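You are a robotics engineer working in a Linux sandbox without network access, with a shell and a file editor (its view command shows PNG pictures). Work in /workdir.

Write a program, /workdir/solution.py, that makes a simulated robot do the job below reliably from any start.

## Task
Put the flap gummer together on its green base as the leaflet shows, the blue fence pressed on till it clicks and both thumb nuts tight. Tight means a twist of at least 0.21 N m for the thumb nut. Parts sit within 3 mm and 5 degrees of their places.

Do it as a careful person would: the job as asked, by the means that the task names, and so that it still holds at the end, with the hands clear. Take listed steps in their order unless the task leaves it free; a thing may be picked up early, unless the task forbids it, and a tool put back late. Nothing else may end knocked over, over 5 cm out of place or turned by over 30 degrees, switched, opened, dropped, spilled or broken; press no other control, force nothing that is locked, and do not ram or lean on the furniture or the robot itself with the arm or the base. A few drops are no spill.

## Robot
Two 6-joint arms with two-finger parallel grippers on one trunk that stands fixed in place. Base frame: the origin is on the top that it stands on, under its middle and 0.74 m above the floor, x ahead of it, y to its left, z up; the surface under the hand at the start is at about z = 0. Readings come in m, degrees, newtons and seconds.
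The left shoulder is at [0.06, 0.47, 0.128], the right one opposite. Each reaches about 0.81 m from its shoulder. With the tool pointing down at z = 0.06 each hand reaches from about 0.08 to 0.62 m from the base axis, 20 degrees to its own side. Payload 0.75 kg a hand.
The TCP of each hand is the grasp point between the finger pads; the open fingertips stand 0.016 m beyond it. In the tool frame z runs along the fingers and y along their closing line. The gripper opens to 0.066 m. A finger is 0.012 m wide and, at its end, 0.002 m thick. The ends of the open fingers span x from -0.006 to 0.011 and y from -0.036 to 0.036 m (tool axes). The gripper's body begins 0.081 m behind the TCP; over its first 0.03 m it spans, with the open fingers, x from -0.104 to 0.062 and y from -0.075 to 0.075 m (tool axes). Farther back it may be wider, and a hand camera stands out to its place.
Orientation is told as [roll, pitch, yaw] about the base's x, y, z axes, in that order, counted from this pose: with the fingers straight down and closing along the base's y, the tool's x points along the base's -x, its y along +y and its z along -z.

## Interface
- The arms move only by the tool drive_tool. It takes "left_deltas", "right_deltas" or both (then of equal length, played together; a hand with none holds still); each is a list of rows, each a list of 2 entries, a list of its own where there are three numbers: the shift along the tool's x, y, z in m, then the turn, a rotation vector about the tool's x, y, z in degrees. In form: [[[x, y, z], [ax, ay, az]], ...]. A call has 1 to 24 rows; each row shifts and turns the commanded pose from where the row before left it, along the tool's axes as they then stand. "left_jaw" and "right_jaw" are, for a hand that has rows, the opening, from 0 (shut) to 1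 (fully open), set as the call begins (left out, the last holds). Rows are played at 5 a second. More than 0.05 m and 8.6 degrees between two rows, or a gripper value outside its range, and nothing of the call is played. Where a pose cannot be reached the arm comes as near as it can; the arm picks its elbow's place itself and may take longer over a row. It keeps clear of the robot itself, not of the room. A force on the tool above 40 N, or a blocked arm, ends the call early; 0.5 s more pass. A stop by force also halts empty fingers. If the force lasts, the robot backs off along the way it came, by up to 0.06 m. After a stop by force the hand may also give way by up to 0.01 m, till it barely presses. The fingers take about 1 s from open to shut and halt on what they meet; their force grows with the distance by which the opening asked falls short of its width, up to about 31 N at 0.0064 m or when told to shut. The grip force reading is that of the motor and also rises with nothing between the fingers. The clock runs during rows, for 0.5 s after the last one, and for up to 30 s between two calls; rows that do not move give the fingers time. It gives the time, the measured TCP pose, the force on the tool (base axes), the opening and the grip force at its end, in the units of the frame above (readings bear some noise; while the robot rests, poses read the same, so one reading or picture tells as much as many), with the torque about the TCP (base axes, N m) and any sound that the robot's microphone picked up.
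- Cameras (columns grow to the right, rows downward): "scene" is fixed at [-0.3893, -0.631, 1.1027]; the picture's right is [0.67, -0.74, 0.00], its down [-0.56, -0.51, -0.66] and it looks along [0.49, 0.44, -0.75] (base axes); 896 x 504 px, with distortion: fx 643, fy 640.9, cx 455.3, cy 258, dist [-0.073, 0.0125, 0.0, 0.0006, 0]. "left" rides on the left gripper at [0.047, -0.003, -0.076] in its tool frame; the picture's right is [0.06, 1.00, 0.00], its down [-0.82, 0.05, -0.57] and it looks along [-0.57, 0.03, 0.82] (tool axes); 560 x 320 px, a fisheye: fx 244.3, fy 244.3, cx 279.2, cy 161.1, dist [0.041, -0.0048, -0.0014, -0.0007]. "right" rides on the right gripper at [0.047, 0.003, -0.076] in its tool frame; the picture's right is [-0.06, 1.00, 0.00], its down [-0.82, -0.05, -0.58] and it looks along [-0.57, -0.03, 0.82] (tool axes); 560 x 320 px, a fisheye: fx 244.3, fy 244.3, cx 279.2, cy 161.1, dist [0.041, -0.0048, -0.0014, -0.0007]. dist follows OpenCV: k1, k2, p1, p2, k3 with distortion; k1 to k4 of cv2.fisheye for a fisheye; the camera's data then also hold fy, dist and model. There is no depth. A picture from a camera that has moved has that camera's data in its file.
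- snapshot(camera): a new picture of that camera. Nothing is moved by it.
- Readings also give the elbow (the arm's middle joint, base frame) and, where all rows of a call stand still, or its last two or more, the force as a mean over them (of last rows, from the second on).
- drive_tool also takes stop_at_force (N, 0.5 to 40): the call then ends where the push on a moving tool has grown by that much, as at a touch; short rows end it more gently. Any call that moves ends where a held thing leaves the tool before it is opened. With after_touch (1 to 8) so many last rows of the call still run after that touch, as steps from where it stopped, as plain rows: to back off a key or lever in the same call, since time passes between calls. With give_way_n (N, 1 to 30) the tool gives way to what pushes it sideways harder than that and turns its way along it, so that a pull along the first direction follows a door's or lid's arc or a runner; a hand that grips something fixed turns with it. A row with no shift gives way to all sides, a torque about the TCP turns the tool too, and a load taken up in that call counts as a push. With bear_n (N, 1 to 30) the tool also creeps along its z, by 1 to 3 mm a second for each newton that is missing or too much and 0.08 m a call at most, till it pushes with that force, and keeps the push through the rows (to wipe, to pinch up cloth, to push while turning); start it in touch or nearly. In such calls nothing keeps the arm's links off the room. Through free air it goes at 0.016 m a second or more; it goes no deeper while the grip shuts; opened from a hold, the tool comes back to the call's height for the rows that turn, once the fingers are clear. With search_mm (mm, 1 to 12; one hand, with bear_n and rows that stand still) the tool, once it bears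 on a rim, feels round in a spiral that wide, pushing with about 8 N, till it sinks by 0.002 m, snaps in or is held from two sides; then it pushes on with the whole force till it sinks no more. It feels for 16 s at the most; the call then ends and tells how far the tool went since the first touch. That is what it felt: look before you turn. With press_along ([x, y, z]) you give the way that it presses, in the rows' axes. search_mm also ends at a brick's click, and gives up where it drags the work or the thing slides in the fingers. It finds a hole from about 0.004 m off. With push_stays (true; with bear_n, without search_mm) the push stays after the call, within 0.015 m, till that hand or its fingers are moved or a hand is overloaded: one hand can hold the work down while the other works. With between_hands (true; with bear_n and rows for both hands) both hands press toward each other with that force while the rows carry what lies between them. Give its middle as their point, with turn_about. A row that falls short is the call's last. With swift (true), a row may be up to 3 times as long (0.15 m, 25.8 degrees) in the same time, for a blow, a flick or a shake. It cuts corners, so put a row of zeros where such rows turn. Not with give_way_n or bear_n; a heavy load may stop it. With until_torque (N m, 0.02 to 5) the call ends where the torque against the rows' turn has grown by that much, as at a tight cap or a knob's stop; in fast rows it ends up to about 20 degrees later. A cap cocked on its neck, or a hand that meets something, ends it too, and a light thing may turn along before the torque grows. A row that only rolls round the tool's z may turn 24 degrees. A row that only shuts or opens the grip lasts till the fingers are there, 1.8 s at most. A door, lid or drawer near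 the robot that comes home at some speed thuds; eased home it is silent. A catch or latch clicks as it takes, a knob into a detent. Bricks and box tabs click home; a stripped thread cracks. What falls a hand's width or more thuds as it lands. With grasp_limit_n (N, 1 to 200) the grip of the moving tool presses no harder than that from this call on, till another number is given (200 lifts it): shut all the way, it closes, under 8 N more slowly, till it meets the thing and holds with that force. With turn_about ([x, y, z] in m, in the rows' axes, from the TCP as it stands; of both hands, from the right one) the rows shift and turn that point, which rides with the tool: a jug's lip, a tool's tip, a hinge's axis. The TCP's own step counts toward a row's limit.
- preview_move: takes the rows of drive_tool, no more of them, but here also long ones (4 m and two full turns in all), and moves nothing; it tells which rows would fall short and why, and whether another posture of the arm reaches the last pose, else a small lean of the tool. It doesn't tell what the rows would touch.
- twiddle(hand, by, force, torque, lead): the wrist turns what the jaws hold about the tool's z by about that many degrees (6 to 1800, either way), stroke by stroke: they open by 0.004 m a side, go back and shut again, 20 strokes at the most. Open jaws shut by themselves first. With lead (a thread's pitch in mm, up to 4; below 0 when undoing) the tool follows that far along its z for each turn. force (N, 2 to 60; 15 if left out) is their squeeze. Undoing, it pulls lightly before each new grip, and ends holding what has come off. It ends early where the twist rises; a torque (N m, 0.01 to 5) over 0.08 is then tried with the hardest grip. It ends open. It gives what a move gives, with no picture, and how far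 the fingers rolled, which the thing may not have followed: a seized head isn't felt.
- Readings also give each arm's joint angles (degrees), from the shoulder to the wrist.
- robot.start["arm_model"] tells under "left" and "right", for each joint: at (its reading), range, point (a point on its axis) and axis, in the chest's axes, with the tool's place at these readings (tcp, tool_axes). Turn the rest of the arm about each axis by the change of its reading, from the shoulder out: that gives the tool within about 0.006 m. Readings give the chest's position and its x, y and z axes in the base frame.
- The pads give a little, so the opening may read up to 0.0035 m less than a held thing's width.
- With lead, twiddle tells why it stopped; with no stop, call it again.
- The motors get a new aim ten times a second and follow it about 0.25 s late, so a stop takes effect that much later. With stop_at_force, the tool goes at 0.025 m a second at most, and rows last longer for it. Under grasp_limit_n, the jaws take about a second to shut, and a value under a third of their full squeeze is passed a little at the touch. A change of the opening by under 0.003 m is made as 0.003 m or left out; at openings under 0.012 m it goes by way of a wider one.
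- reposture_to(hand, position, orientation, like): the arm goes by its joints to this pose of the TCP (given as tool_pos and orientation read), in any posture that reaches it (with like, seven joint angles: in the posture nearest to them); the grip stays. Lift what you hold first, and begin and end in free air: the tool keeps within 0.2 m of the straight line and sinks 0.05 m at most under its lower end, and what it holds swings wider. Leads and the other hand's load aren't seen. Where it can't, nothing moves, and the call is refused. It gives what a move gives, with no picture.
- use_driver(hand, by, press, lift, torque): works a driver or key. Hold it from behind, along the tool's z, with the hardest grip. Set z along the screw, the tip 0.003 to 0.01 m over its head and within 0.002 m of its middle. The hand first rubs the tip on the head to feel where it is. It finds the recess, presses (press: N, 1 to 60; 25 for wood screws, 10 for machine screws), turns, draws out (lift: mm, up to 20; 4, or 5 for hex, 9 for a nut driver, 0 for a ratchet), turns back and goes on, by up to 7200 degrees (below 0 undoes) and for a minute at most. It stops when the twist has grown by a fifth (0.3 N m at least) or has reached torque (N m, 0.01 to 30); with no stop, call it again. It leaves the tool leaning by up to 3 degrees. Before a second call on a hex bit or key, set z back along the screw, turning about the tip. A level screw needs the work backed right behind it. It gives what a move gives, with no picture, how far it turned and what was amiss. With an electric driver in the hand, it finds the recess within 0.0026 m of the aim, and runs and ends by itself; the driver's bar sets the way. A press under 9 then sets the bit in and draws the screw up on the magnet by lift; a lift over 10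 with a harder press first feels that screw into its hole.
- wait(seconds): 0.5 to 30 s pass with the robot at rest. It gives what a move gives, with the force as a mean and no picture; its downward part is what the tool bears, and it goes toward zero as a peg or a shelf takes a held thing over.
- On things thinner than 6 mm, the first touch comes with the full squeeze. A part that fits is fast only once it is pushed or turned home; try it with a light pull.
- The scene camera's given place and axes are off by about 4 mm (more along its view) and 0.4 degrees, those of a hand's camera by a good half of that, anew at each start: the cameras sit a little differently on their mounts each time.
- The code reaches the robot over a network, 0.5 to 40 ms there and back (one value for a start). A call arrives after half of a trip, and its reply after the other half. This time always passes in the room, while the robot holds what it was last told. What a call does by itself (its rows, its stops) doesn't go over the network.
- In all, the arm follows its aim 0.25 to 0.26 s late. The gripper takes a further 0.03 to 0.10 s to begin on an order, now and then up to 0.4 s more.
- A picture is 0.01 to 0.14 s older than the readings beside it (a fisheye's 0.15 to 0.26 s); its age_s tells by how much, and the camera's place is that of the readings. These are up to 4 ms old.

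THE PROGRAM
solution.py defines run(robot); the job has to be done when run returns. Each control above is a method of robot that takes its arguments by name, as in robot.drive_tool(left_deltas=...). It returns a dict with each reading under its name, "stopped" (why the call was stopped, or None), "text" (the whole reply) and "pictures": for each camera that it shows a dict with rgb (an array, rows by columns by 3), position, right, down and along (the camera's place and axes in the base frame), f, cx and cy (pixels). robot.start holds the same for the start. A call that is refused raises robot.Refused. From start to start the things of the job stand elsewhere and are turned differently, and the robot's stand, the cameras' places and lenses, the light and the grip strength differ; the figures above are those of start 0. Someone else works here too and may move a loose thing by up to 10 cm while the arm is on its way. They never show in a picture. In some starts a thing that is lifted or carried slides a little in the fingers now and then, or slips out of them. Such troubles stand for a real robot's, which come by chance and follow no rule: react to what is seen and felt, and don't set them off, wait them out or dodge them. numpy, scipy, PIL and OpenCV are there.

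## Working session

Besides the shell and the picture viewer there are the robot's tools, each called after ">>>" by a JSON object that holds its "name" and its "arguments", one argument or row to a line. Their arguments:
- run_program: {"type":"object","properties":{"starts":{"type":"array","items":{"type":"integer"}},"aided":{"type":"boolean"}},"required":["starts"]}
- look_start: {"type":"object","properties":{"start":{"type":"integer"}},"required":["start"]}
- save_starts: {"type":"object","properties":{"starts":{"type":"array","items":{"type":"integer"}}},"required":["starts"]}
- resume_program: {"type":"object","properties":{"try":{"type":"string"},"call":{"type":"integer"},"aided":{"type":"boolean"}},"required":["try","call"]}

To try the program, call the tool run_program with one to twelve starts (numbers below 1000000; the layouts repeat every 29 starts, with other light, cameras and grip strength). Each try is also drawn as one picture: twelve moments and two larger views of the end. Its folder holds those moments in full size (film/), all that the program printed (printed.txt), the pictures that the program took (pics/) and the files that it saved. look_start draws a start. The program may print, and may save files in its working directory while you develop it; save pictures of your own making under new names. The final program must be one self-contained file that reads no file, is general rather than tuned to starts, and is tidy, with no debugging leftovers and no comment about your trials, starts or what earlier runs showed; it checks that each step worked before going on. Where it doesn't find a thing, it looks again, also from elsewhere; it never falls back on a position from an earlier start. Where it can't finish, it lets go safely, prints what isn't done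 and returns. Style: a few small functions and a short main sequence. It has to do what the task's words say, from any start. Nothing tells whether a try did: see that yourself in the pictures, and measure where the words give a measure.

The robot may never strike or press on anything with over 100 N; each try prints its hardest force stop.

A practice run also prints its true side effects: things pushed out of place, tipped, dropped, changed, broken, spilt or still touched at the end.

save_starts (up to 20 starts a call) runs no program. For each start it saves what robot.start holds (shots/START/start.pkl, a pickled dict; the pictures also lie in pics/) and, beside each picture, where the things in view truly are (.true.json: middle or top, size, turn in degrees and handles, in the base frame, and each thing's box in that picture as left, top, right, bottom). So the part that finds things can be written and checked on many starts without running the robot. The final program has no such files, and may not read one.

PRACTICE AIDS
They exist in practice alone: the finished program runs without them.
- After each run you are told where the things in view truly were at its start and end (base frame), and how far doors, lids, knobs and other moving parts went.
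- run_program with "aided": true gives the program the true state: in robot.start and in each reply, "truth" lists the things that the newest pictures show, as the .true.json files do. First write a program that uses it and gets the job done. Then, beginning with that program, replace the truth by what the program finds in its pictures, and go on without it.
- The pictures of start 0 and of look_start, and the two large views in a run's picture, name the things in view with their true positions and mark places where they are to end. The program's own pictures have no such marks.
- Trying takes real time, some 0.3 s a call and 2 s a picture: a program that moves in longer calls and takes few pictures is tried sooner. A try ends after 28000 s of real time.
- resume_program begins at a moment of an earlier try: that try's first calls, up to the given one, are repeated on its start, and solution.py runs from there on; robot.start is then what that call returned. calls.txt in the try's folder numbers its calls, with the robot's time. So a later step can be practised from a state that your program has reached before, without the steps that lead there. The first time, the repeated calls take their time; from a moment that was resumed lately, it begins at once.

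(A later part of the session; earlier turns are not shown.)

```bash
cd /workdir && cat src/e_room.py src/f_bench.py src/g_plan.py
```

```text
# ---------------------------------------------------------------- the room

def upright(height, T, pad):
    return Thing(Shape(slab(1, 1, 0, height, 'black')), T, pad)


def level_at(height):
    return Thing(Shape(slab(4000, 4000, -1000, 0, 'table')), flat(z=height))


class Room:
    """A chart of where the table is bare, and the walls, leaflets and parts of the robot that stand on it."""

    CELL = 5 * MM

    def __init__(self, arms):
        self.cells = np.stack(np.meshgrid(np.arange(-0.15, 0.95, self.CELL), np.arange(-0.9, 1.0, self.CELL), 0), -1)[:, :, 0]
        self.sum, self.weight = np.zeros((2, *self.cells.shape[:2]))
        self.known = self.sum > 0
        self.robot = [upright(20, flat(), 0.054), upright(70, flat(), 0.042), upright(500, flat(z=0.095) @ tilted(lean=-19), 0.03)]
        plate = Shape(slab(204, 90, 0, 20, 'black'), slab(90, 204, 0, 20, 'black'), slab(160, 160, 0, 20, 'black'))
        for arm in arms:
            self.robot += [Thing(plate, flat(*arm.shoulder[:2])), upright(90, flat(*arm.shoulder[:2]), 0.07)]
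        self.span = abs(arms[0].shoulder[1]) + 0.105

    def chart(self, view):
        pixels = view.project(self.cells).astype(np.float32)
        distance = norm(self.cells - view.pose[:3, 3], axis=-1)
        weight = cv2.remap(view.clear, pixels, None, cv2.INTER_NEAREST) * (distance < view.range + 0.1) / distance ** 8
        self.sum += weight * cv2.remap(likeness(cv2.GaussianBlur(view.image, (0, 0), 1), 'table'), pixels, None, cv2.INTER_LINEAR)
        self.weight += weight
        self.bare = cv2.morphologyEx((self.sum > 0.62 * self.weight).astype(np.uint8), cv2.MORPH_OPEN, np.ones((2, 2))) > 0
        self.erase([])
        x, y, _ = self.cells[self.free > 0.02].T
        self.corner = np.array([max(x.max(), 0.6), max(y.max(), self.span - 0.02)]) + 0.02
        walls = Shape(box(0, 1000, -3000, 1000, -1000, 2000, 'table'), box(-3000, 1000, 0, 1000, -1000, 2000, 'table'))
        self.things = [*self.robot, Thing(walls, flat(*self.corner)), *self.leaflets()]

    def erase(self, things):
        """Take things that are known by themselves off the chart, with their shadows."""
        self.known |= clearance(self.cells[:, :, None] + 0.01 * UP, 0, things) < 0.02
        self.free = cv2.distanceTransform((self.bare | self.known).astype(np.uint8), cv2.DIST_L2, 5) * self.CELL

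    def leaflets(self):
        """Leaflets lean back toward the wall from a long straight edge with bare table before it and at its ends."""
        layer = cv2.GaussianBlur(np.where(self.weight > 0, self.bare - 0.5, 0), (0, 0), 1.5)
        probes = [(layer, x, y, weight / 27) for y in np.linspace(-0.19, 0.19, 9)
                  for x, weight in ((-0.01, 1), (0.01, -1), (0.06, -0.5), (0.12, -0.5))]
        probes += [(layer, 0.015, s * y, weight / 9) for s in BOTH for y, weight in ((0.222, 1), (0.198, -1))]
        best, turn = match_probes(probes, np.arange(-10, 10.1) * DEG, self.CELL)
        best *= abs(self.corner[0] - 0.22 - self.cells[..., 0]) < 0.11
        peaks = (best >= cv2.dilate(best, np.ones((81, 41)))) & (best > 0.4)
        sheet = Shape(box(0, 100, -212, 212, 0, 305, 'white'))
        return [Thing(sheet, flat(*at, yaw) @ tilted(lean=26)) for at, yaw in zip(self.cells[peaks], turn[peaks])]

    def room_at(self, points):
        """How far these points are from anything but bare table."""
        j, i, _ = np.moveaxis(((points - self.cells[0, 0]) / self.CELL).round().astype(int), -1, 0)
        return self.free[np.clip(i, 0, self.free.shape[0] - 1), np.clip(j, 0, self.free.shape[1] - 1)]


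# ---------------------------------------------------------------- the bench

LEVERS = np.array([0.45, 0.45, 0.3, 0.2, 0.2, 0.14])


class Part(Thing):
    def __init__(self, kind, T):
        super().__init__(kind.shape, T)
        self.kind, self.seat = kind, None

    @property
    def middle(self):
        return self.pose[:3, 3]


class Bench:
    """The arms, and all that is known of what lies around them."""

    def __init__(self, robot):
        self.robot, self.random = robot, np.random.default_rng(0)
        self.arms = [Arm(robot, side) for side in ('left', 'right')]
        self.room, self.base, self.parts, self.headroom, self.busy = Room(self.arms), None, [], 0.16, None
        self.lost = {}
        picture = robot.start['pictures']['scene']
        self.scene = View(picture, camera_pose(picture))
        self.room.chart(self.scene)

    def loose(self, kind=None):
        return [part for part in self.parts if not part.seat and kind in (None, part.kind)]

    def forget(self, part):
        self.parts.remove(part)
        self.lost[part.kind] = part.middle

    def built(self):
        """The base and what sits on it, as shapes and poses."""
        return [(BASE.shape, self.base), *((part.shape, self.base @ part.seat.pose) for part in self.parts if part.seat)]

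    def lying(self, but=None):
        held = [arm.part for arm in self.arms]
        return [part for part in self.loose() if part is not but and part not in held]

    def bodies(self, near, but=None):
        """Shapes and poses that may hide what lies at a point."""
        bodies = self.built() + [(part.shape, part.pose) for part in self.lying(but)]
        return [(shape, T) for shape, T in bodies if norm(T[:2, 3] - near[:2]) < 0.13 + norm(shape.high[:2])]

    def obstacles(self, but=None, floor=-4 * MM):
        built = [] if self.base is None else [Thing(*body) for body in self.built()]
        return [level_at(floor), *self.room.things, *built, *self.lying(but)]

    def route(self, arm, goal, width):
        """Postures that lead to a goal by a short way that keeps well clear of everything."""
        things, load = self.obstacles(floor=self.headroom), apply(arm.held, arm.part.shape.dots) if arm.part else np.zeros((0, 3))
        ways = arm.forward(arm.q + self.random.uniform(-0.6, 1.6, (150, 1)).clip(0, 1) * (goal - arm.q))
        ways[:, :2, 3] += (arm.shoulder[:2] - ways[:, :2, 3]) * self.random.uniform(-0.1, 0.3, (150, 1))
        ways[:, 2, 3] += self.random.uniform(0.02, 0.18, 150)
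        nodes = arm.inverse(ways)
        nodes = nodes[arm.allows(nodes)]
        nodes = np.vstack([arm.q, goal, nodes[arm.clearance(nodes, width, things, load) > 0.025][:30]])
        length = norm((nodes[:, None] - nodes) * LEVERS, axis=-1) + 1e-3
        cost, gaps = length + 0.05, {}
        while True:
            before, path = dijkstra(cost, indices=1, return_predecessors=True)[1], [0]
            while path[-1] != 1:
                path.append(before[path[-1]])
            legs = list(zip(path, path[1:]))
            if all(leg in gaps for leg in legs):
                break
            for i, j in set(legs) - set(gaps):
                gap = arm.clearance(np.linspace(nodes[i], nodes[j], int(length[i, j] / 0.015) + 3), width, things, load)
                gaps[i, j] = gaps[j, i] = gap
                cost[i, j] = cost[j, i] = cost[i, j] + length[i, j] * 20 * np.mean((np.maximum(0.03 - gap, 0) / 0.02) ** 3)
        gap = np.concatenate([gaps[leg] for leg in legs])
        if gap.min() < min(0, gap[0] - 5 * MM):
            raise Trouble(f'no clear way for the {arm.side} arm')
        return nodes[path[1:]]

    def travel(self, arm, goal, jaw=None):
        """Take an arm to a posture, with the other one out of the way."""
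        self.park(self.arms[arm is self.arms[0]])
        arm.swing(self.route(arm, goal, max(arm.width, jaw or 0)), jaw=jaw, hold=1)

    def park(self, arm):
        if abs(arm.tool[1, 3]) < 0.37 or arm.tool[2, 3] < 0.2:
            goal = arm.inverse(flat(0.33, 0.87 * arm.shoulder[1], 0.25) @ DOWN)
            arm.swing(self.route(arm, np.r_[goal[:5], np.clip(arm.q[5], -1, 1)], arm.width))

    def outlooks(self, arm):
        """Postures high over the table with the hand pointing down."""
        swivels = np.sign(arm.shoulder[1]) * np.arange(-73, 18, 15) * DEG
        tools = [flat(*arm.shoulder[:2], 0.23, swivel) @ flat(reach, yaw=roll * DEG) @ DOWN
                 for swivel in swivels for reach in (0.26, 0.34, 0.42) for roll in range(-160, 161, 40)]
        q = arm.inverse(np.array(tools))
        q = q[arm.allows(q)]
        return q[arm.clearance(q, 0.066, self.obstacles()) > 0.03]

    def look_over(self, points, wanted, arms=None):
        """Look from a new posture that shows much of some points. Gives the arm, its view and how well each shows."""
        choices = []
        for arm in arms or self.arms:
            q = self.outlooks(arm)
            local = (points - arm.forward(q)[:, None, :3, 3]) @ arm.forward(q)[:, :3, :3]
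            pixels = arm.window.project(local).astype(np.float32)
            shown = cv2.remap(arm.openness, pixels, None, cv2.INTER_NEAREST)
            shown *= np.minimum(0.37 / norm(local - arm.mount[:3, 3], axis=-1), 1) ** 5
            gain = shown @ wanted / (1 + 0.5 * norm((q - arm.q) * LEVERS, axis=1))
            for earlier in arm.postures:
                gain *= 1 - 0.8 * np.exp(-(norm((q - earlier) * LEVERS, axis=1) / 0.15) ** 2)
            best = gain.argmax()
            choices.append((gain[best] * (1.0 if arm is self.busy else 0.7), arm, q[best], shown[best]))
        _, arm, q, shown = max(choices, key=lambda choice: choice[0])
        self.busy, arm.postures = arm, [*arm.postures[-15:], q]
        self.travel(arm, q, jaw=0.066)
        return arm, arm.look(), shown

    def patch(self, middle, reach):
        """Points on the table within reach of a point and of an arm."""
        cells = self.room.cells[::7, ::7].reshape(-1, 3)
        reached = np.any([norm(cells[:, :2] - arm.shoulder[:2], axis=1) < 0.66 for arm in self.arms], axis=0)
        cells = cells[reached & (norm(cells[:, :2] - middle[:2], axis=1) < reach) & (cells[:, 0] > -0.05)]
        return cells[clearance(cells[:, None], 0, self.room.things) > 0]


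# ---------------------------------------------------------------- finding things

def fit_base(bench, view, T, slide, turn, around=()):
    """Fit the base, with what is built on it, near the pose T."""
    bodies = [(BASE.shape, T), *((part.shape, T @ part.seat.pose) for part in bench.parts if part.seat)]
    fit = fit_pose(view, bodies, spread(slide, turn), around, coarse=False)
    for _ in range(2):
        if fit.share < 0.75:
            again = fit_pose(view, [(shape, fit.pose @ inv(T) @ at) for shape, at in bodies], spread(slide, turn), around)
            fit = max(fit, again, key=lambda fit: fit.share)
    return fit


def find_base(bench):
    """Find the base, and from several views of it learn how far each arm's joints are from their readings."""
    guesses = spot(bench.scene, BASE, np.array([0.3, 0.0]), 0.4)
    aim = guesses[0][1] if guesses else None
    for arm in bench.arms:
        for _ in range(12):
            points = bench.patch(np.array([0.3, 0.0]), 0.3) if aim is None else apply(aim, BASE.shape.dots[::10])
            _, view, _ = bench.look_over(points, np.ones(len(points)), [arm])
            for _, T in spot(view, BASE, points.mean(0), 0.3, 1):
                fit = fit_base(bench, view, T, 9, 2.5)
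                fit = fit_pose(view, [(BASE.shape, fit.pose)], spread(4, 1), coarse=False)
                if fit.share > 0.6 and fit.count > 150:
                    arm.note(view, fit)
                    aim = bench.base = calibrate(bench.arms, fit.pose)
            if len(arm.sightings) >= 4:
                break
        else:
            raise Trouble(f'the {arm.side} hand does not see the green base')


def level(kind, T):
    """The pose T without the tilt that a part at rest cannot have."""
    return flat(*T[:3, 3], heading(T)) @ pose(turn=(0, -np.arcsin(T[2, 0]) * kind.rolls, 0))


def recognise(bench, view, kind, T, but=None):
    """Fit a part that was spotted at T; the fit's quality is 0 unless it is convincing."""
    ways = (0, np.pi) if kind.symmetry == 1 else (0,)
    around = bench.bodies(T[:3, 3], but)
    if kind.rolls:
        fit = fit_part(view, kind, T, around, 4, 14, 7, ways)
        fit = fit_part(view, kind, level(kind, fit.pose), around, 2, 6, 4)
    else:
        fit = fit_part(view, kind, T, around, 4 + 4 * (kind is REST), 3, 0.7, ways)
    fit.quality = fit.share * fit.colour ** 0.5 * min(fit.count / 60, 1) ** 0.5 * (fit.share > 0.62 and fit.colour > 0.25)
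    return fit


def claimed(bench, kind, T):
    """Whether a known part of the same colour lies at this place."""
    alike = [Thing(part.shape, bench.base @ part.seat.pose) if part.seat else part
             for part in bench.parts if part.kind.colour == kind.colour]
    return clearance(T[None, None, :3, 3] + UP * (kind.face[2] / 2 - kind.rise), 0, alike)[0] < 6 * MM


def missing(bench, kind):
    return kind.count - sum(part.kind is kind for part in bench.parts)


def gather(bench, views, kinds, middle, reach):
    """Add the parts of these kinds that show best in some views, as far as any are missing."""
    for kind in kinds:
        rollers = [(part.shape, part.pose) for part in bench.lying() if part.kind.rolls]
        spots = [(score, view, T) for view in views if missing(bench, kind)
                 for score, T in spot(view, kind, middle, reach, covers=rollers)]
        spots = [found for found in sorted(spots, key=lambda found: -found[0]) if not claimed(bench, kind, found[2])]
        fits, tried = [], []
        for score, view, T in spots:
            if sum(norm(T[:2, 3] - at) < 0.02 for at in tried) < 3 and len(tried) < 6 + 4 * missing(bench, kind):
                tried.append(T[:2, 3])
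                fit = recognise(bench, view, kind, T)
                fits.append((fit.quality * score, level(kind, fit.pose)))
        for quality, T in sorted(fits, key=lambda fit: -fit[0]):
            if quality > 0.2 and missing(bench, kind) and not claimed(bench, kind, T):
                bench.parts.append(Part(kind, T))


def survey(bench):
    """Look over all the table around the base, chart it and find the parts."""
    views, middle = [], bench.base[:3, 3]
    points = bench.patch(middle, 0.58)
    unseen = np.ones(len(points))
    while unseen.mean() > 0.05 and len(views) < 24:
        _, view, shown = bench.look_over(points, unseen)
        unseen *= 1 - 0.9 * shown
        views.append(view)
        bench.room.chart(view)
        unseen *= clearance(points[:, None], 0, bench.room.things) > 0
    gather(bench, views, KINDS, middle, 0.6)
    bench.room.erase([Thing(BASE.shape, bench.base), *bench.parts])
    bench.headroom = 0.035


def search(bench, kind, near, reaches=(0.13, 0.3, 0.6)):
    """Look for a missing part, in ever wider circles round a point. Gives whether it was found."""
    count = missing(bench, kind)
    for reach in reaches:
        points = bench.patch(near, reach)
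        unseen = np.ones(len(points))
        for _ in range(3 + int(40 * reach ** 2)):
            _, view, shown = bench.look_over(points, unseen)
            unseen *= 1 - 0.7 * shown
            gather(bench, [view], [kind], near, reach + 0.05)
            if missing(bench, kind) < count:
                return True
    return False


# ---------------------------------------------------------------- planning

LIFT = 0.06


def ease(arm, tools, rise, opening, things):
    """How easily the arm holds each of some poses and goes straight up from it: 0 at best, -inf if it cannot."""
    heights = np.linspace(0, rise, int(rise / 0.035) + 2)
    q = arm.inverse(np.stack([raised(tools, height) for height in heights], -3))
    room = arm.room(q).min(-2) / DEG
    able = (room.min(-1) > 0) & (np.ptp(q[..., 5], axis=-1) < 1)
    q, opening = q[able], np.broadcast_to(opening, able.shape)[able].repeat(len(heights))
    gap = arm.clearance(q.reshape(-1, 6), opening, things, most=5 * MM).reshape(len(q), len(heights)).min(1)
    strain = (np.maximum([2.5, 0, 25, 0, 4, 18] - room[able], 0) / [1.2, 1, 12, 1, 3, 15]).sum(1)
    score = np.full(able.shape, -np.inf)
    score[able] = np.where(gap > 0, -(3.5 - gap / MM * 0.7) ** 2 - strain ** 2, -np.inf)
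    return score


def opening(width):
    return np.minimum(width + 18 * MM, 66 * MM)


def picking(arm, kind, poses, things, grips=slice(None), turns=slice(None)):
    """Ease of picking a part up from each pose, with each turn of its symmetry and each grip."""
    tools = poses[:, None, None] @ kind.turns[turns, None] @ kind.grips[grips]
    return ease(arm, tools, LIFT, opening(kind.widths[grips]), things) + kind.turn_merit[turns, None]


def putting(arm, kind, poses, rise, things, grips=slice(None)):
    """Ease of putting a part down at each pose with each grip."""
    return ease(arm, poses[:, None] @ kind.grips[grips], rise, kind.widths[grips] + 8 * MM, things)


class Move:
    """Which arm carries a part, by which turn and grip, and to where: a seat, or else a pose on the table."""

    def __init__(self, score, arm=None, part=None, turn=0, grip=0, goal=None, seat=None):
        self.score, self.arm, self.part, self.turn, self.grip, self.goal, self.seat = score, arm, part, turn, grip, goal, seat


def best_of(moves):
    return max([Move(-np.inf), *moves], key=lambda move: move.score)


def scatter(bench, kind, points):
    """Poses of a part that stands at each point, turned at random, and its dots."""
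    poses = np.array([flat(*at, bench.random.uniform(-np.pi, np.pi)) for at in points + UP * kind.rise])
    return poses, kind.shape.dots @ poses[:, :3, :3].swapaxes(1, 2) + poses[:, None, :3, 3]


def free_spots(bench, kind, things, aside):
    """Poses at which a part can lie, and how good each is: on bare table or, for a moment, on a board of the gummer."""
    cells = bench.patch(bench.base[:3, 3], 0.5)
    cells = cells[bench.room.room_at(cells) > 0.02]
    odds = 0.15 + np.exp(-(cells[:, 1] / 0.12) ** 2)
    at = bench.random.choice(cells, 1500, p=odds / odds.sum()) + bench.random.uniform(-0.018, 0.018, (1500, 3)) * [1, 1, 0]
    poses, dots = scatter(bench, kind, at)
    gap = np.minimum(bench.room.room_at(dots).min(1), clearance(dots, 0, things[1:]) - 5 * MM)
    spots, scores = [poses[gap > 0.01]], [-((0.03 - gap[gap > 0.01].clip(max=0.03)) / 0.012) ** 2]
    for board in [part for part in bench.parts if part.seat and part.kind in (FEED, DELIVERY) and not aside]:
        top = bench.base @ board.seat.pose @ flat(z=board.kind.face[2])
        poses, dots = scatter(bench, kind, apply(top, bench.random.uniform(-1, 1, (150, 3)) * [0.03, 0.004, 0]))
        fits = (abs(apply(inv(top), dots)[..., 1]).max(1) < 0.022) & (clearance(dots + 5 * MM * UP, 0, things) > 4 * MM)
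        spots, scores = [*spots, poses[fits]], [*scores, np.full(fits.sum(), -3)]
    return np.concatenate(spots), np.concatenate(scores)


def to_come(bench, kind):
    """What will stand on the base by the time the last part of a kind is needed."""
    last = max(index for index, seat in enumerate(LEAFLET) if seat.kind is kind)
    return [Thing(BASE.shape, bench.base), *(Thing(seat.kind.shape, bench.base @ seat.pose) for seat in LEAFLET[:last])]


def plan(bench, part, seat, things, direct=True):
    """The best next move of a part toward its seat: straight there, or by way of a free spot on the table."""
    kind, moves, first, last = part.kind, [], {}, {}
    seats = bench.base @ seat.pose @ (kind.turns if kind is NUT else kind.turns[:1])
    for arm in bench.arms:
        first[arm] = picking(arm, kind, part.pose[None], things)[0] + kind.merit
        last[arm] = putting(arm, kind, seats, seat.hover, things, kind.seating)
        totals = first[arm][:, None, kind.seating] + last[arm]
        turn, at, grip = np.unravel_index(totals.argmax(), totals.shape)
        moves += direct * [Move(totals.max(), arm, part, turn, kind.seating[grip], seats[at], seat)]
        last[arm] = last[arm].max(0) + kind.merit[kind.seating]
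    if best_of(moves).score > max(scores.max() for scores in last.values()) - 5:
        return best_of(moves)
    spots, onward = free_spots(bench, kind, things, not direct)
    fixed = [thing for thing in things if not isinstance(thing, Part)] + ([] if direct else to_come(bench, kind))
    ahead = [np.full(len(spots), -60)]
    for arm, scores in last.items():
        grips = np.argsort(-scores)[:8 if kind is not NUT else 1]
        again = picking(arm, kind, spots, fixed, kind.seating[grips], slice(kind.symmetry))
        ahead.append((again.max(1) + scores[grips]).max(1))
    onward = onward + np.max(ahead, axis=0) - 3 - 2 * norm(spots[:, :2, 3] - bench.base[:2, 3], axis=1)
    best = np.argsort(-onward)[:250]
    for arm, picks in first.items():
        grips = np.argsort(-picks.max(0))[:12]
        totals = putting(arm, kind, spots[best], LIFT, things, grips) + picks.max(0)[grips] + onward[best, None]
        at, grip = np.unravel_index(totals.argmax(), totals.shape)
        moves.append(Move(totals.max(), arm, part, picks[:, grips[grip]].argmax(), grips[grip], spots[best[at]]))
    return best_of(moves)


def hemmed_in(bench, part):
    """Whether a part would be much harder to take once the parts before it are built up."""
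    now, later = (max((picking(arm, part.kind, part.pose[None], things) + part.kind.merit).max() for arm in bench.arms)
                  for things in (bench.obstacles(part), bench.obstacles(part) + to_come(bench, part.kind)))
    return later < now - 6


def lying_on(bench, thing):
    """The loose parts that lie on a thing, or reach well over it."""
    length, width, _ = (thing.shape.high - thing.shape.low) / MM
    middle = (thing.shape.high + thing.shape.low) / 2 * [1, 1, 0]
    above = Thing(Shape(slab(length, width, -100, 200, 'white')), thing.pose @ pose(middle))
    return [part for part in bench.lying(thing) if part.kind is not REST and part.middle[2] > thing.pose[2, 3] + 5 * MM
            and clearance(apply(part.pose, part.shape.dots * [1, 0.3, 1])[None], 0, [above])[0] < -2 * MM]


def set_aside(bench, part):
    """The best move that takes a part out of the way, or else what lies on it."""
    part = [*lying_on(bench, part), part][0]
    return plan(bench, part, next(seat for seat in LEAFLET if seat.kind is part.kind), bench.obstacles(part), direct=False)


def next_move(bench, seat):
    """What to carry next so as to fill a seat: a part for it, or one that is in the way."""
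    on_base = lying_on(bench, Thing(BASE.shape, bench.base))
    parts = [part for part in on_base if part.kind is seat.kind] or bench.loose(seat.kind)
    if not parts:
        raise Trouble(f'no {seat.kind.name} is to be seen')
    best = best_of(plan(bench, part, seat, bench.obstacles(part)) for part in parts)
    part = best.part or parts[0]
    near = [other for other in bench.loose() if other.kind is not REST and norm(other.middle - bench.base[:3, 3]) < 0.28]
    hemmed = [other for other in near if seat is LEAFLET[0] and hemmed_in(bench, other)]
    for other in on_base + hemmed + lying_on(bench, part):
        move = set_aside(bench, other)
        if move.part and other is not part:
            return move
    if best.score < -20:
        for other in sorted(bench.lying(part), key=lambda other: norm(other.middle - part.middle))[:3]:
            things = [thing for thing in bench.obstacles(part) if thing is not other]
            if other.kind is not REST and plan(bench, part, seat, things).score > best.score + 10:
                move = set_aside(bench, other)
                if move.part:
                    return move
    return best
```

```bash
cd /workdir && cat src/h_handling.py spy.py dev.py lag.py simplan.py mont.py
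```

```text
# ---------------------------------------------------------------- handling

def holds(arm):
    return arm.part is not None and -5 * MM < arm.width - arm.span < 3 * MM


def follow(bench, arm, part):
    """Look at a lying part and bring its pose up to date."""
    kind, view, around = part.kind, arm.look(), bench.bodies(part.middle, part)
    for slide in (3, 8):
        fit = fit_part(view, kind, part.pose, around, slide, slide, 0.7 + 2 * kind.rolls)
        say('   follow %.2f %.2f %d' % (fit.share, fit.colour, fit.count), inv(part.pose) @ fit.pose)  # dev
        if fit.share > 0.6 and fit.colour > 0.2 and fit.count > 40:
            part.pose = level(kind, fit.pose)
            return
    bench.forget(part)
    raise Trouble(f'the {kind.name} is not where it was')


def pick(bench, move):
    arm, part, kind = move.arm, move.part, move.part.kind
    planned, turn, grip, arm.span = part.pose, kind.turns[move.turn], kind.grips[move.grip], kind.widths[move.grip]
    bench.travel(arm, arm.inverse(raised(part.pose @ turn @ grip, LIFT)), jaw=opening(arm.span))
    for height in (0.02, 0, 0, 0):
        follow(bench, arm, part)
        miss = vector(inv(arm.tool) @ part.pose @ turn @ grip)
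        if (abs(miss) < [2.5 * MM, 2 * MM, 1.5 * MM, 1, 1, 1]).all():
            break
        if norm(planned[:2, 3] - part.middle[:2]) > 0.015 or abs(wrap(heading(planned) - heading(part.pose))) > 10 * DEG:
            raise Trouble(f'the {kind.name} has been moved')
        arm.glide(raised(part.pose @ turn @ grip, height), pace=(8 if height else 4) * MM, hold=1)
    say('   grasp miss', step(miss))  # dev
    arm.play(hold=2, jaw=0)
    miss = vector(inv(arm.tool) @ part.pose @ turn @ grip)
    arm.part, arm.held = part, step(miss * [1, 0, 1, 0, 1, 0]) @ inv(grip)
    say('   width %.1f' % (arm.width / MM), step(miss))  # dev
    if not holds(arm):
        raise Trouble(f'the fingers missed the {kind.name}')
    arm.glide(raised(arm.tool, LIFT), pace=12 * MM, hold=1)
    check_hold(bench, arm, arm.look())


def check_hold(bench, arm, view):
    """See how the part sits in the fingers."""
    if not holds(arm):
        raise Trouble(f'the {arm.part.kind.name} has slipped out')
    body, around = [(arm.part.shape, arm.tool @ arm.held)], bench.bodies(arm.tool[:3, 3])
    fit = fit_pose(view, body, seen_from(arm.held, spread([1.5, 0.3, 1.5], [0.3, 1, 0.3])), around, coarse=False)
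    say('   held %.2f %d' % (fit.share, fit.count), inv(body[0][1]) @ fit.pose)  # dev
    if fit.share < 0.75:
        wide = fit_pose(view, body, seen_from(arm.held, spread([4, 0.4, 4], [0.4, 6, 0.4])), around)
        say('   held wide %.2f %d' % (wide.share, wide.count), inv(body[0][1]) @ wide.pose)  # dev
        fit = wide if wide.share > fit.share + 0.1 else fit
    arm.held = inv(arm.tool) @ fit.pose


def release(arm, rise):
    """Open the fingers a little and draw them straight up."""
    part = arm.part
    part.pose, arm.part = level(part.kind, arm.tool @ arm.held), None
    arm.play(hold=2, jaw=arm.span + 9 * MM)
    top = raised(arm.tool, rise)
    arm.glide(raised(arm.tool, 0.02), pace=5 * MM)
    arm.glide(top, pace=15 * MM, hold=1)


def put_down(bench, arm, goal):
    bench.travel(arm, arm.inverse(raised(goal @ inv(arm.held), LIFT)))
    check_hold(bench, arm, arm.look())
    arm.glide(raised(goal @ inv(arm.held), 4 * MM))
    arm.bear(2, 6)
    say('   put', inv(goal) @ arm.tool @ arm.held)  # dev
    release(arm, LIFT)


def sight(bench, arm, base):
    """Where the base is as this hand sees it now, with the part in the fingers checked, too."""
    view = arm.look()
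    check_hold(bench, arm, view)
    fit = fit_base(bench, view, base, 3, 0.7, [(arm.part.shape, arm.tool @ arm.held)])
    say('   base %.2f %d' % (fit.share, fit.count), inv(base) @ fit.pose)  # dev
    if fit.share < 0.5:
        raise Trouble('the base does not show as it should')
    return fit.pose


def offset(arm, goal):
    """How far the ends of the held part are to the side of a goal, and how high its middle is over it."""
    ends = np.outer(BOTH, [arm.part.kind.face[0] * 0.4, 0, 0])
    shift = apply(inv(goal) @ arm.tool @ arm.held, ends) - ends
    return norm(shift[:, :2], axis=1).max(), shift[:, 2].mean()


def line_up(bench, arm, seat, place):
    """Bring the held part right over its place on the base; gives the base's pose as seen from there."""
    base = bench.base
    for height in (seat.entry + 12 * MM, *[seat.entry + 3 * MM] * 5):
        base = sight(bench, arm, base)
        aside, over = offset(arm, base @ place)
        say('  over seat', inv(base @ place) @ arm.tool @ arm.held)  # dev
        if aside < 0.9 * MM and over < seat.entry + 6 * MM:
            break
        if over < seat.entry + 6 * MM:
            arm.glide(raised(base @ place @ inv(arm.held), height + 7 * MM), pace=4 * MM)
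        arm.glide(raised(base @ place @ inv(arm.held), height), pace=4 * MM, hold=1)
    return base


def sink(arm, goal, force):
    """Press the held part down till it is at its goal or goes no further; gives how much is left."""
    left = offset(arm, goal)[1]
    while True:
        arm.bear(force, int(np.clip(left / 0.003 + 4, 4, 24)))
        before, left = left, offset(arm, goal)[1]
        say('  sunk', inv(goal) @ arm.tool @ arm.held)  # dev
        if left < 1 * MM or left > before - 1 * MM:
            return left


def insert(bench, move):
    arm, seat, place = move.arm, move.seat, inv(bench.base) @ move.goal
    bench.travel(arm, arm.inverse(raised(move.goal @ inv(arm.held), seat.hover)))
    base = line_up(bench, arm, seat, place)
    end = {NUT: seat.entry, FENCE: 5 * MM}.get(seat.kind, 0)
    for _ in range(3):
        if sink(arm, raised(base @ place, end), 3) < 2 * MM:
            break
        arm.bear(6, 4, search_mm=3)
    arm.play(hold=1)
    base = sight(bench, arm, base)
    say('  in seat', inv(base @ place) @ arm.tool @ arm.held)  # dev
    if seat.kind is FENCE:
        for force in (10, 20, 28):  # dev
            arm.bear(force, 8)  # dev
            say('  pressed', inv(base @ place) @ arm.tool @ arm.held)  # dev
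            arm.look()  # dev
    if seat.kind is NUT:
        for _ in range(5):
            arm.take(bench.robot.twiddle(hand=arm.side, by=1800, force=15, torque=0.3, lead=2))
            say(brief(arm.reply, arm.side), arm.reply[arm.side + '_wrist_torque'])  # dev
            say('  turned', inv(base @ place) @ arm.tool @ arm.held)  # dev
            arm.look()  # dev
            if arm.reply['stopped'] or offset(arm, base @ place)[1] < 1 * MM:
                break
        arm.lose_command()
    release(arm, seat.hover)
    view = arm.look()
    fit = fit_base(bench, view, bench.base, 3, 0.7, [(seat.kind.shape, bench.base @ seat.pose)])
    seen = fit_part(view, seat.kind, fit.pose @ seat.pose, [(shape, fit.pose @ inv(bench.base) @ T) for shape, T in bench.built()], 2, 2, 2)
    say('  check base %.2f part %.2f %.2f %d' % (fit.share, seen.share, seen.colour, seen.count), inv(fit.pose @ seat.pose) @ seen.pose)  # dev
    move.part.seat = seat
    if fit.share > 0.7:
        arm.note(view, fit)
        bench.base = calibrate(bench.arms, bench.base)


def carry(bench, move):
    if move.part is None:
        raise Trouble('no hand can take the part')
    say(f'MOVE {move.part.kind.name} {move.arm.side} score {move.score:.1f} {"seat" if move.seat else "relay"} grip', move.part.kind.grips[move.grip] @ DOWN, 'from', move.part.pose, 'to', move.goal)  # dev
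    pick(bench, move)
    if move.seat:
        insert(bench, move)
    else:
        put_down(bench, move.arm, move.goal)


def recover(bench):
    """After some trouble: lay down what is still held, and raise the hands."""
    for arm in bench.arms:
        if arm.part and not holds(arm):
            arm.part.pose = arm.tool @ arm.held
            bench.forget(arm.part)
            arm.part = None
            arm.play(hold=2, jaw=0.04)
        if arm.tool[2, 3] < 0.16:
            arm.glide(raised(arm.tool, LIFT))
        if arm.part:
            things = bench.obstacles()
            spots, scores = free_spots(bench, arm.part.kind, things, True)
            scores = scores + ease(arm, spots @ inv(arm.held), LIFT, opening(arm.span), things)
            put_down(bench, arm, spots[scores.argmax()])


def fill(bench, seat):
    """Carry parts till a seat is filled."""
    for _ in range(10):
        try:
            if not bench.loose(seat.kind):
                search(bench, seat.kind, bench.lost.get(seat.kind, bench.base[:3, 3]))
            carry(bench, next_move(bench, seat))
        except Trouble as trouble:
            print(trouble)
            recover(bench)
        if any(part.seat is seat for part in bench.parts):
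            return
    raise Trouble(f'the {seat.kind.name} would not go to its place')


def run(robot):
    bench = Bench(robot)
    find_base(bench)
    survey(bench)
    say('base', bench.base)  # dev
    for arm in bench.arms: say('offsets', (arm.offsets / DEG).round(1))  # dev
    for part in bench.parts: say(part.kind.name, part.pose)  # dev
    for seat in LEAFLET:
        fill(bench, seat)
    for arm in bench.arms:
        bench.park(arm)

# ---- development only: logs every call
import pickle as _pickle, time as _time, traceback as _tb
np.set_printoptions(suppress=True, linewidth=200)
SPY = None
def say(*items):
    out = []
    for it in items:
        if isinstance(it, np.ndarray) and it.shape == (4, 4):
            v = vector(it); out.append('[%.1f %.1f %.1f | %.1f %.1f %.1f]' % (*(v[:3] / MM), *(v[3:] / DEG)))
        else: out.append(str(it))
    print('%4d' % (len(SPY.log) if SPY else 0), *out)
def brief(r, side):
    extra = {k: v for k, v in r.items() if v is not None and not k.startswith(('chest', 'left', 'right')) and k not in ('text', 't', 'truth', 'pictures')}
    return 'F %s %s' % (r[side + '_contact_force'], extra or '')
class Spy:
    def __init__(s, robot):
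        s.robot, s.start, s.Refused, s.log = robot, robot.start, robot.Refused, []
    def __getattr__(s, name):
        def call(**kw):
            try:
                r = getattr(s.robot, name)(**kw)
            except s.Refused as e:
                s.log.append((name, kw, 'refused: %s' % e)); print('REFUSED', name, e); raise
            s.log.append((name, kw, r))
            return r
        return call
_run = run
def run(robot):
    global SPY
    SPY = Spy(robot)
    try:
        _run(SPY)
    except Exception:
        print(_tb.format_exc())
    finally:
        print('\n' * 40 + 'cpu', round(_time.process_time()), 'calls', len(SPY.log))
        _pickle.dump((robot.start, SPY.log), open('log.pkl', 'wb'))
"""development helpers"""
import sys,pickle,cv2,numpy as np,glob,json,time
sys.path.insert(0,'/workdir')
from mont import mont
np.set_printoptions(precision=3,suppress=True,linewidth=170)
G={}
for f in sorted(glob.glob('/workdir/src/[a-y]_*.py')):
    exec(compile(open(f).read(),f,'exec'),G)
globals().update({k:v for k,v in G.items() if not k.startswith('__')})
def draw(v,items,k=3,crop=None,around=(),im=None,rot=True):
    im=cv2.resize((200*v.image[...,::-1].clip(0,1.35)**.7).astype(np.uint8),None,fx=k,fy=k,interpolation=cv2.INTER_CUBIC)
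    uv=Edges(v,items,around,gap=2,most=3000).pixels if items else []
    for p in (np.array(uv)+.5)*k-.5: cv2.circle(im,tuple((p*16).round().astype(int)),12 if k>1.5 else 6,(0,0,255),-1,cv2.LINE_AA,4)
    if crop is not None and len(uv):
        lo=(np.maximum(uv.min(0)-crop,0)*k).astype(int); hi=((uv.max(0)+crop)*k).astype(int); im=im[lo[1]:hi[1],lo[0]:hi[0]]
    return cv2.rotate(im,cv2.ROTATE_180) if rot else im
def tool(r,h):
    T=np.eye(4);T[:3,:3]=Rotation.from_euler('xyz',r[h+'_orientation'],degrees=True).as_matrix();T[:3,3]=r[h+'_tool_pos'];return T@DOWN
def campose(p):
    u,_,v=np.linalg.svd(np.array([p['right'],p['down'],p['along']]).T); T=np.eye(4); T[:3,:3]=u@v; T[:3,3]=p['position']; return T
SV=[0,1,6,12,18,19,20,24,25,13,15,22]
def survey(s): return [l for l in pickle.load(open(f'/workdir/runs/008_start{s}/log.pkl','rb')) if 'pic' in l]
def start(s): return pickle.load(open(f'/workdir/shots/{s%29}/start.pkl','rb'))
class Fake:
    def __init__(s,st): s.start=st
    def snapshot(s,camera): return {'pictures':{camera:s.pic}}
def replay(arm,l):
    arm.take(l['r']); arm.robot.pic=l['pic']; return arm.look()
KN={k.name:k for k in KINDS}
def true_pose(t):
    k=KN[t['name']]; yaw=t['yaw']*DEG+(np.pi/2 if t['size'][0]<t['size'][1] else 0)
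    c=np.array(t['centre']); T=flat(*c,yaw)
    return T@pose(-(k.shape.low+k.shape.high)/2)
def truths(L):
    out={}
    for l in L:
        for t in l['truth'] or []: out[(t['name'],round(t['centre'][0],2),round(t['centre'][1],2))]=t
    return list(out.values())
def calibrated(s):
    base,off=pickle.load(open('/workdir/cal8.pkl','rb'))[s]; rb=Fake(start(s)); arms={h:Arm(rb,h) for h in('left','right')}
    for a,o in zip(arms.values(),off): a.offsets=o[:len(a.offsets)]
    return base,arms
def load(run):
    d=glob.glob(f'/workdir/runs/{run}*')[0]; return pickle.load(open(d+'/log.pkl','rb'))
def shots(run,offsets=None):
    """list of (arm side, view, tool, width, call number, truth) for every snapshot of a run"""
    st,log=load(run); rb=Fake(st); arms={h:Arm(rb,h) for h in('left','right')}; out=[]
    if offsets is not None:
        for a,o in zip(arms.values(),offsets): a.offsets=o
    for n,(name,kw,r) in enumerate(log):
        if name=='snapshot' and kw['camera'] in arms:
            a=arms[kw['camera']]; rb.pic=r['pictures'][a.side]; v=a.look(); v.tool,v.side,v.width,v.n,v.truth=a.tool,a.side,a.width,n+1,r.get('truth'); out.append(v)
        elif isinstance(r,dict) and 'left_width' in r:
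            for a in arms.values(): a.take(r)
    return out
def errors(parts,truth,shift=np.zeros(3)):
    out=[]; tr=[t for t in truth if t['name'] in KN]
    for p in parts:
        c=apply(p.pose,(p.shape.low+p.shape.high)/2)
        ts=[t for t in tr if t['name']==p.kind.name]
        if not ts: out.append(f'{p.kind.name}: no truth'); continue
        t=min(ts,key=lambda t:norm(c-t['centre'])); d=(c-t['centre'])/MM
        a=((heading(p.pose)-heading(true_pose(t)))/DEG+90)%180-90
        if norm(d[:2])>10 or abs(d[2])>6 or (abs(a)>4 and p.kind is not NUT): out.append(f'{p.kind.name}: {d.round()} {a:.0f}')
    return out
from dev import *
def trace(run):
    """yield (n, side, path of commanded joint angles incl. start, read before, read after, kw, reply) for calls with known command"""
    st,log=load(run); rb=Fake(st); arms={h:Arm(rb,h) for h in('left','right')}; cmd={h:a.forward(a.read) for h,a in arms.items()}; out=[]
    for n,(name,kw,r) in enumerate(log):
        if isinstance(r,str) or name in('snapshot','preview_move'): continue
        side=kw.get('hand') or ('left' if 'left_deltas' in kw else 'right'); a=arms[side]; before=a.read; a.take(r)
        if name=='reposture_to':
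            cmd[side]=pose(kw['position'],Rotation.from_euler('xyz',kw['orientation'],degrees=True).as_rotvec())@DOWN
            out.append((n+1,side,a.inverse(np.array([cmd[side]]*2)),before,a.read,dict(kw,rep=1),r)); continue
        if name!='drive_tool' or 'bear_n' in kw or r['stopped'] or any('out of reach' in k for k in r):
            cmd[side]=None; continue
        if cmd[side] is None: continue
        P=[cmd[side]]
        for s,t in kw[side+'_deltas']: P.append(P[-1]@pose(s,np.array(t)*DEG))
        cmd[side]=P[-1]; out.append((n+1,side,a.inverse(np.array(P)),before,a.read,kw,r))
    return out
if __name__=='__main__':
    np.set_printoptions(precision=2,suppress=True,linewidth=250,formatter={'float':lambda x:'%6.2f'%x})
    for n,side,q,b,a,kw,r in trace(sys.argv[1]):
        if int(sys.argv[2])<=n<=int(sys.argv[3]):
            print('%3d'%n,side[0],'%2d'%(len(q)-1),'dcmd',(q[-1]-q[0])/DEG,'dread',(a-b)/DEG,'lag',(q[-1]-a)/DEG,'q',(a/DEG).round()[[1,2,4]],'rep' if 'rep' in kw else '')
from dev import *
ALL=pickle.load(open('alltruth.pkl','rb'))
FOUND=pickle.load(open('found.pkl','rb'))
def truth_bench(s):
    b=Bench(Fake(start(s))); 
    g=spot(b.scene,BASE,np.array([.3,0]),.4)
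    b.base=flat(*g[0][1][:2,3]) if g else flat(.26,.1)
    if s in FOUND:
        base,arms=calibrated(s); b.base=base
        for l in survey_log(s): b.room.chart(replay(arms[l['h']],l))
    for t in ALL[s]:
        k=KN[t['name']]; T=true_pose(t)
        if not k.rolls: T[2,3]=0
        b.parts.append(Part(k,T))
    if s in FOUND:
        for name,T in FOUND[s]:
            k=KN[name]
            if k.rolls or name=='feed board':
                b.parts=[p for p in b.parts if p.kind is not k]
            if missing(b,k) and not claimed(b,k,T): b.parts.append(Part(k,T))
    b.headroom=.035; b.room.erase([Thing(BASE.shape,b.base),*b.parts])
    return b
survey_log=survey
def describe(m):
    k=m.part.kind; G=k.turns[m.turn]@k.grips[m.grip]; lean=np.arccos(-G[2,2])/DEG
    return f"{k.name[-5:] if not k.rolls else k.name[:3]}/{m.arm.side[0]}{'' if m.seat else '*'}" + (f"({m.score:.0f},{lean:.0f}°,w{k.widths[m.grip]*1e3:.0f})" if m.score<-8 or lean>15 else '')
if __name__=='__main__':
  for s in map(int,sys.argv[1:]):
    t0=time.time(); b=truth_bench(s); out=[]
    for seat in LEAFLET:
        if not b.loose(seat.kind):
            p=Part(seat.kind,np.eye(4)); p.seat=seat; b.parts.append(p); out.append('?'); continue
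        for k in range(8):
            m=next_move(b,seat)
            if not m.part:
                p=b.loose(seat.kind)[0]; out.append(f'FAIL[{seat.kind.name} {(p.middle*1e3).round()} {heading(p.pose)/DEG:.0f}]'); p.seat=seat; break
            out.append(describe(m))
            if m.seat: m.part.seat=seat; break
            m.part.pose=m.goal
        else: out.append('LOOP'); b.loose(seat.kind)[0].seat=seat
    print(s,f'{time.time()-t0:.0f}s',' '.join(out),flush=True)
import sys,cv2,numpy as np
def mont(files,out,cols=2,scale=1.0,rot=False):
    ims=[cv2.imread(f) if isinstance(f,str) else f for f in files]
    if rot: ims=[cv2.rotate(i,cv2.ROTATE_180) for i in ims]
    ims=[cv2.resize(i,None,fx=scale,fy=scale,interpolation=cv2.INTER_CUBIC) for i in ims]
    for i,f in zip(ims,files):
        if isinstance(f,str): cv2.putText(i,f.split('/')[-1][:-4],(4,14),0,.45,(0,0,255),1)
    H=max(i.shape[0] for i in ims);W=max(i.shape[1] for i in ims)
    ims=[np.pad(i,((0,H-i.shape[0]),(0,W-i.shape[1]),(0,0))) for i in ims]
    while len(ims)%cols: ims.append(np.zeros_like(ims[0]))
    cv2.imwrite(out,np.vstack([np.hstack(ims[i:i+cols]) for i in range(0,len(ims),cols)]))
if __name__=='__main__':
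    mont(sys.argv[5:],sys.argv[1],int(sys.argv[2]),float(sys.argv[3]),sys.argv[4]=='r')
```

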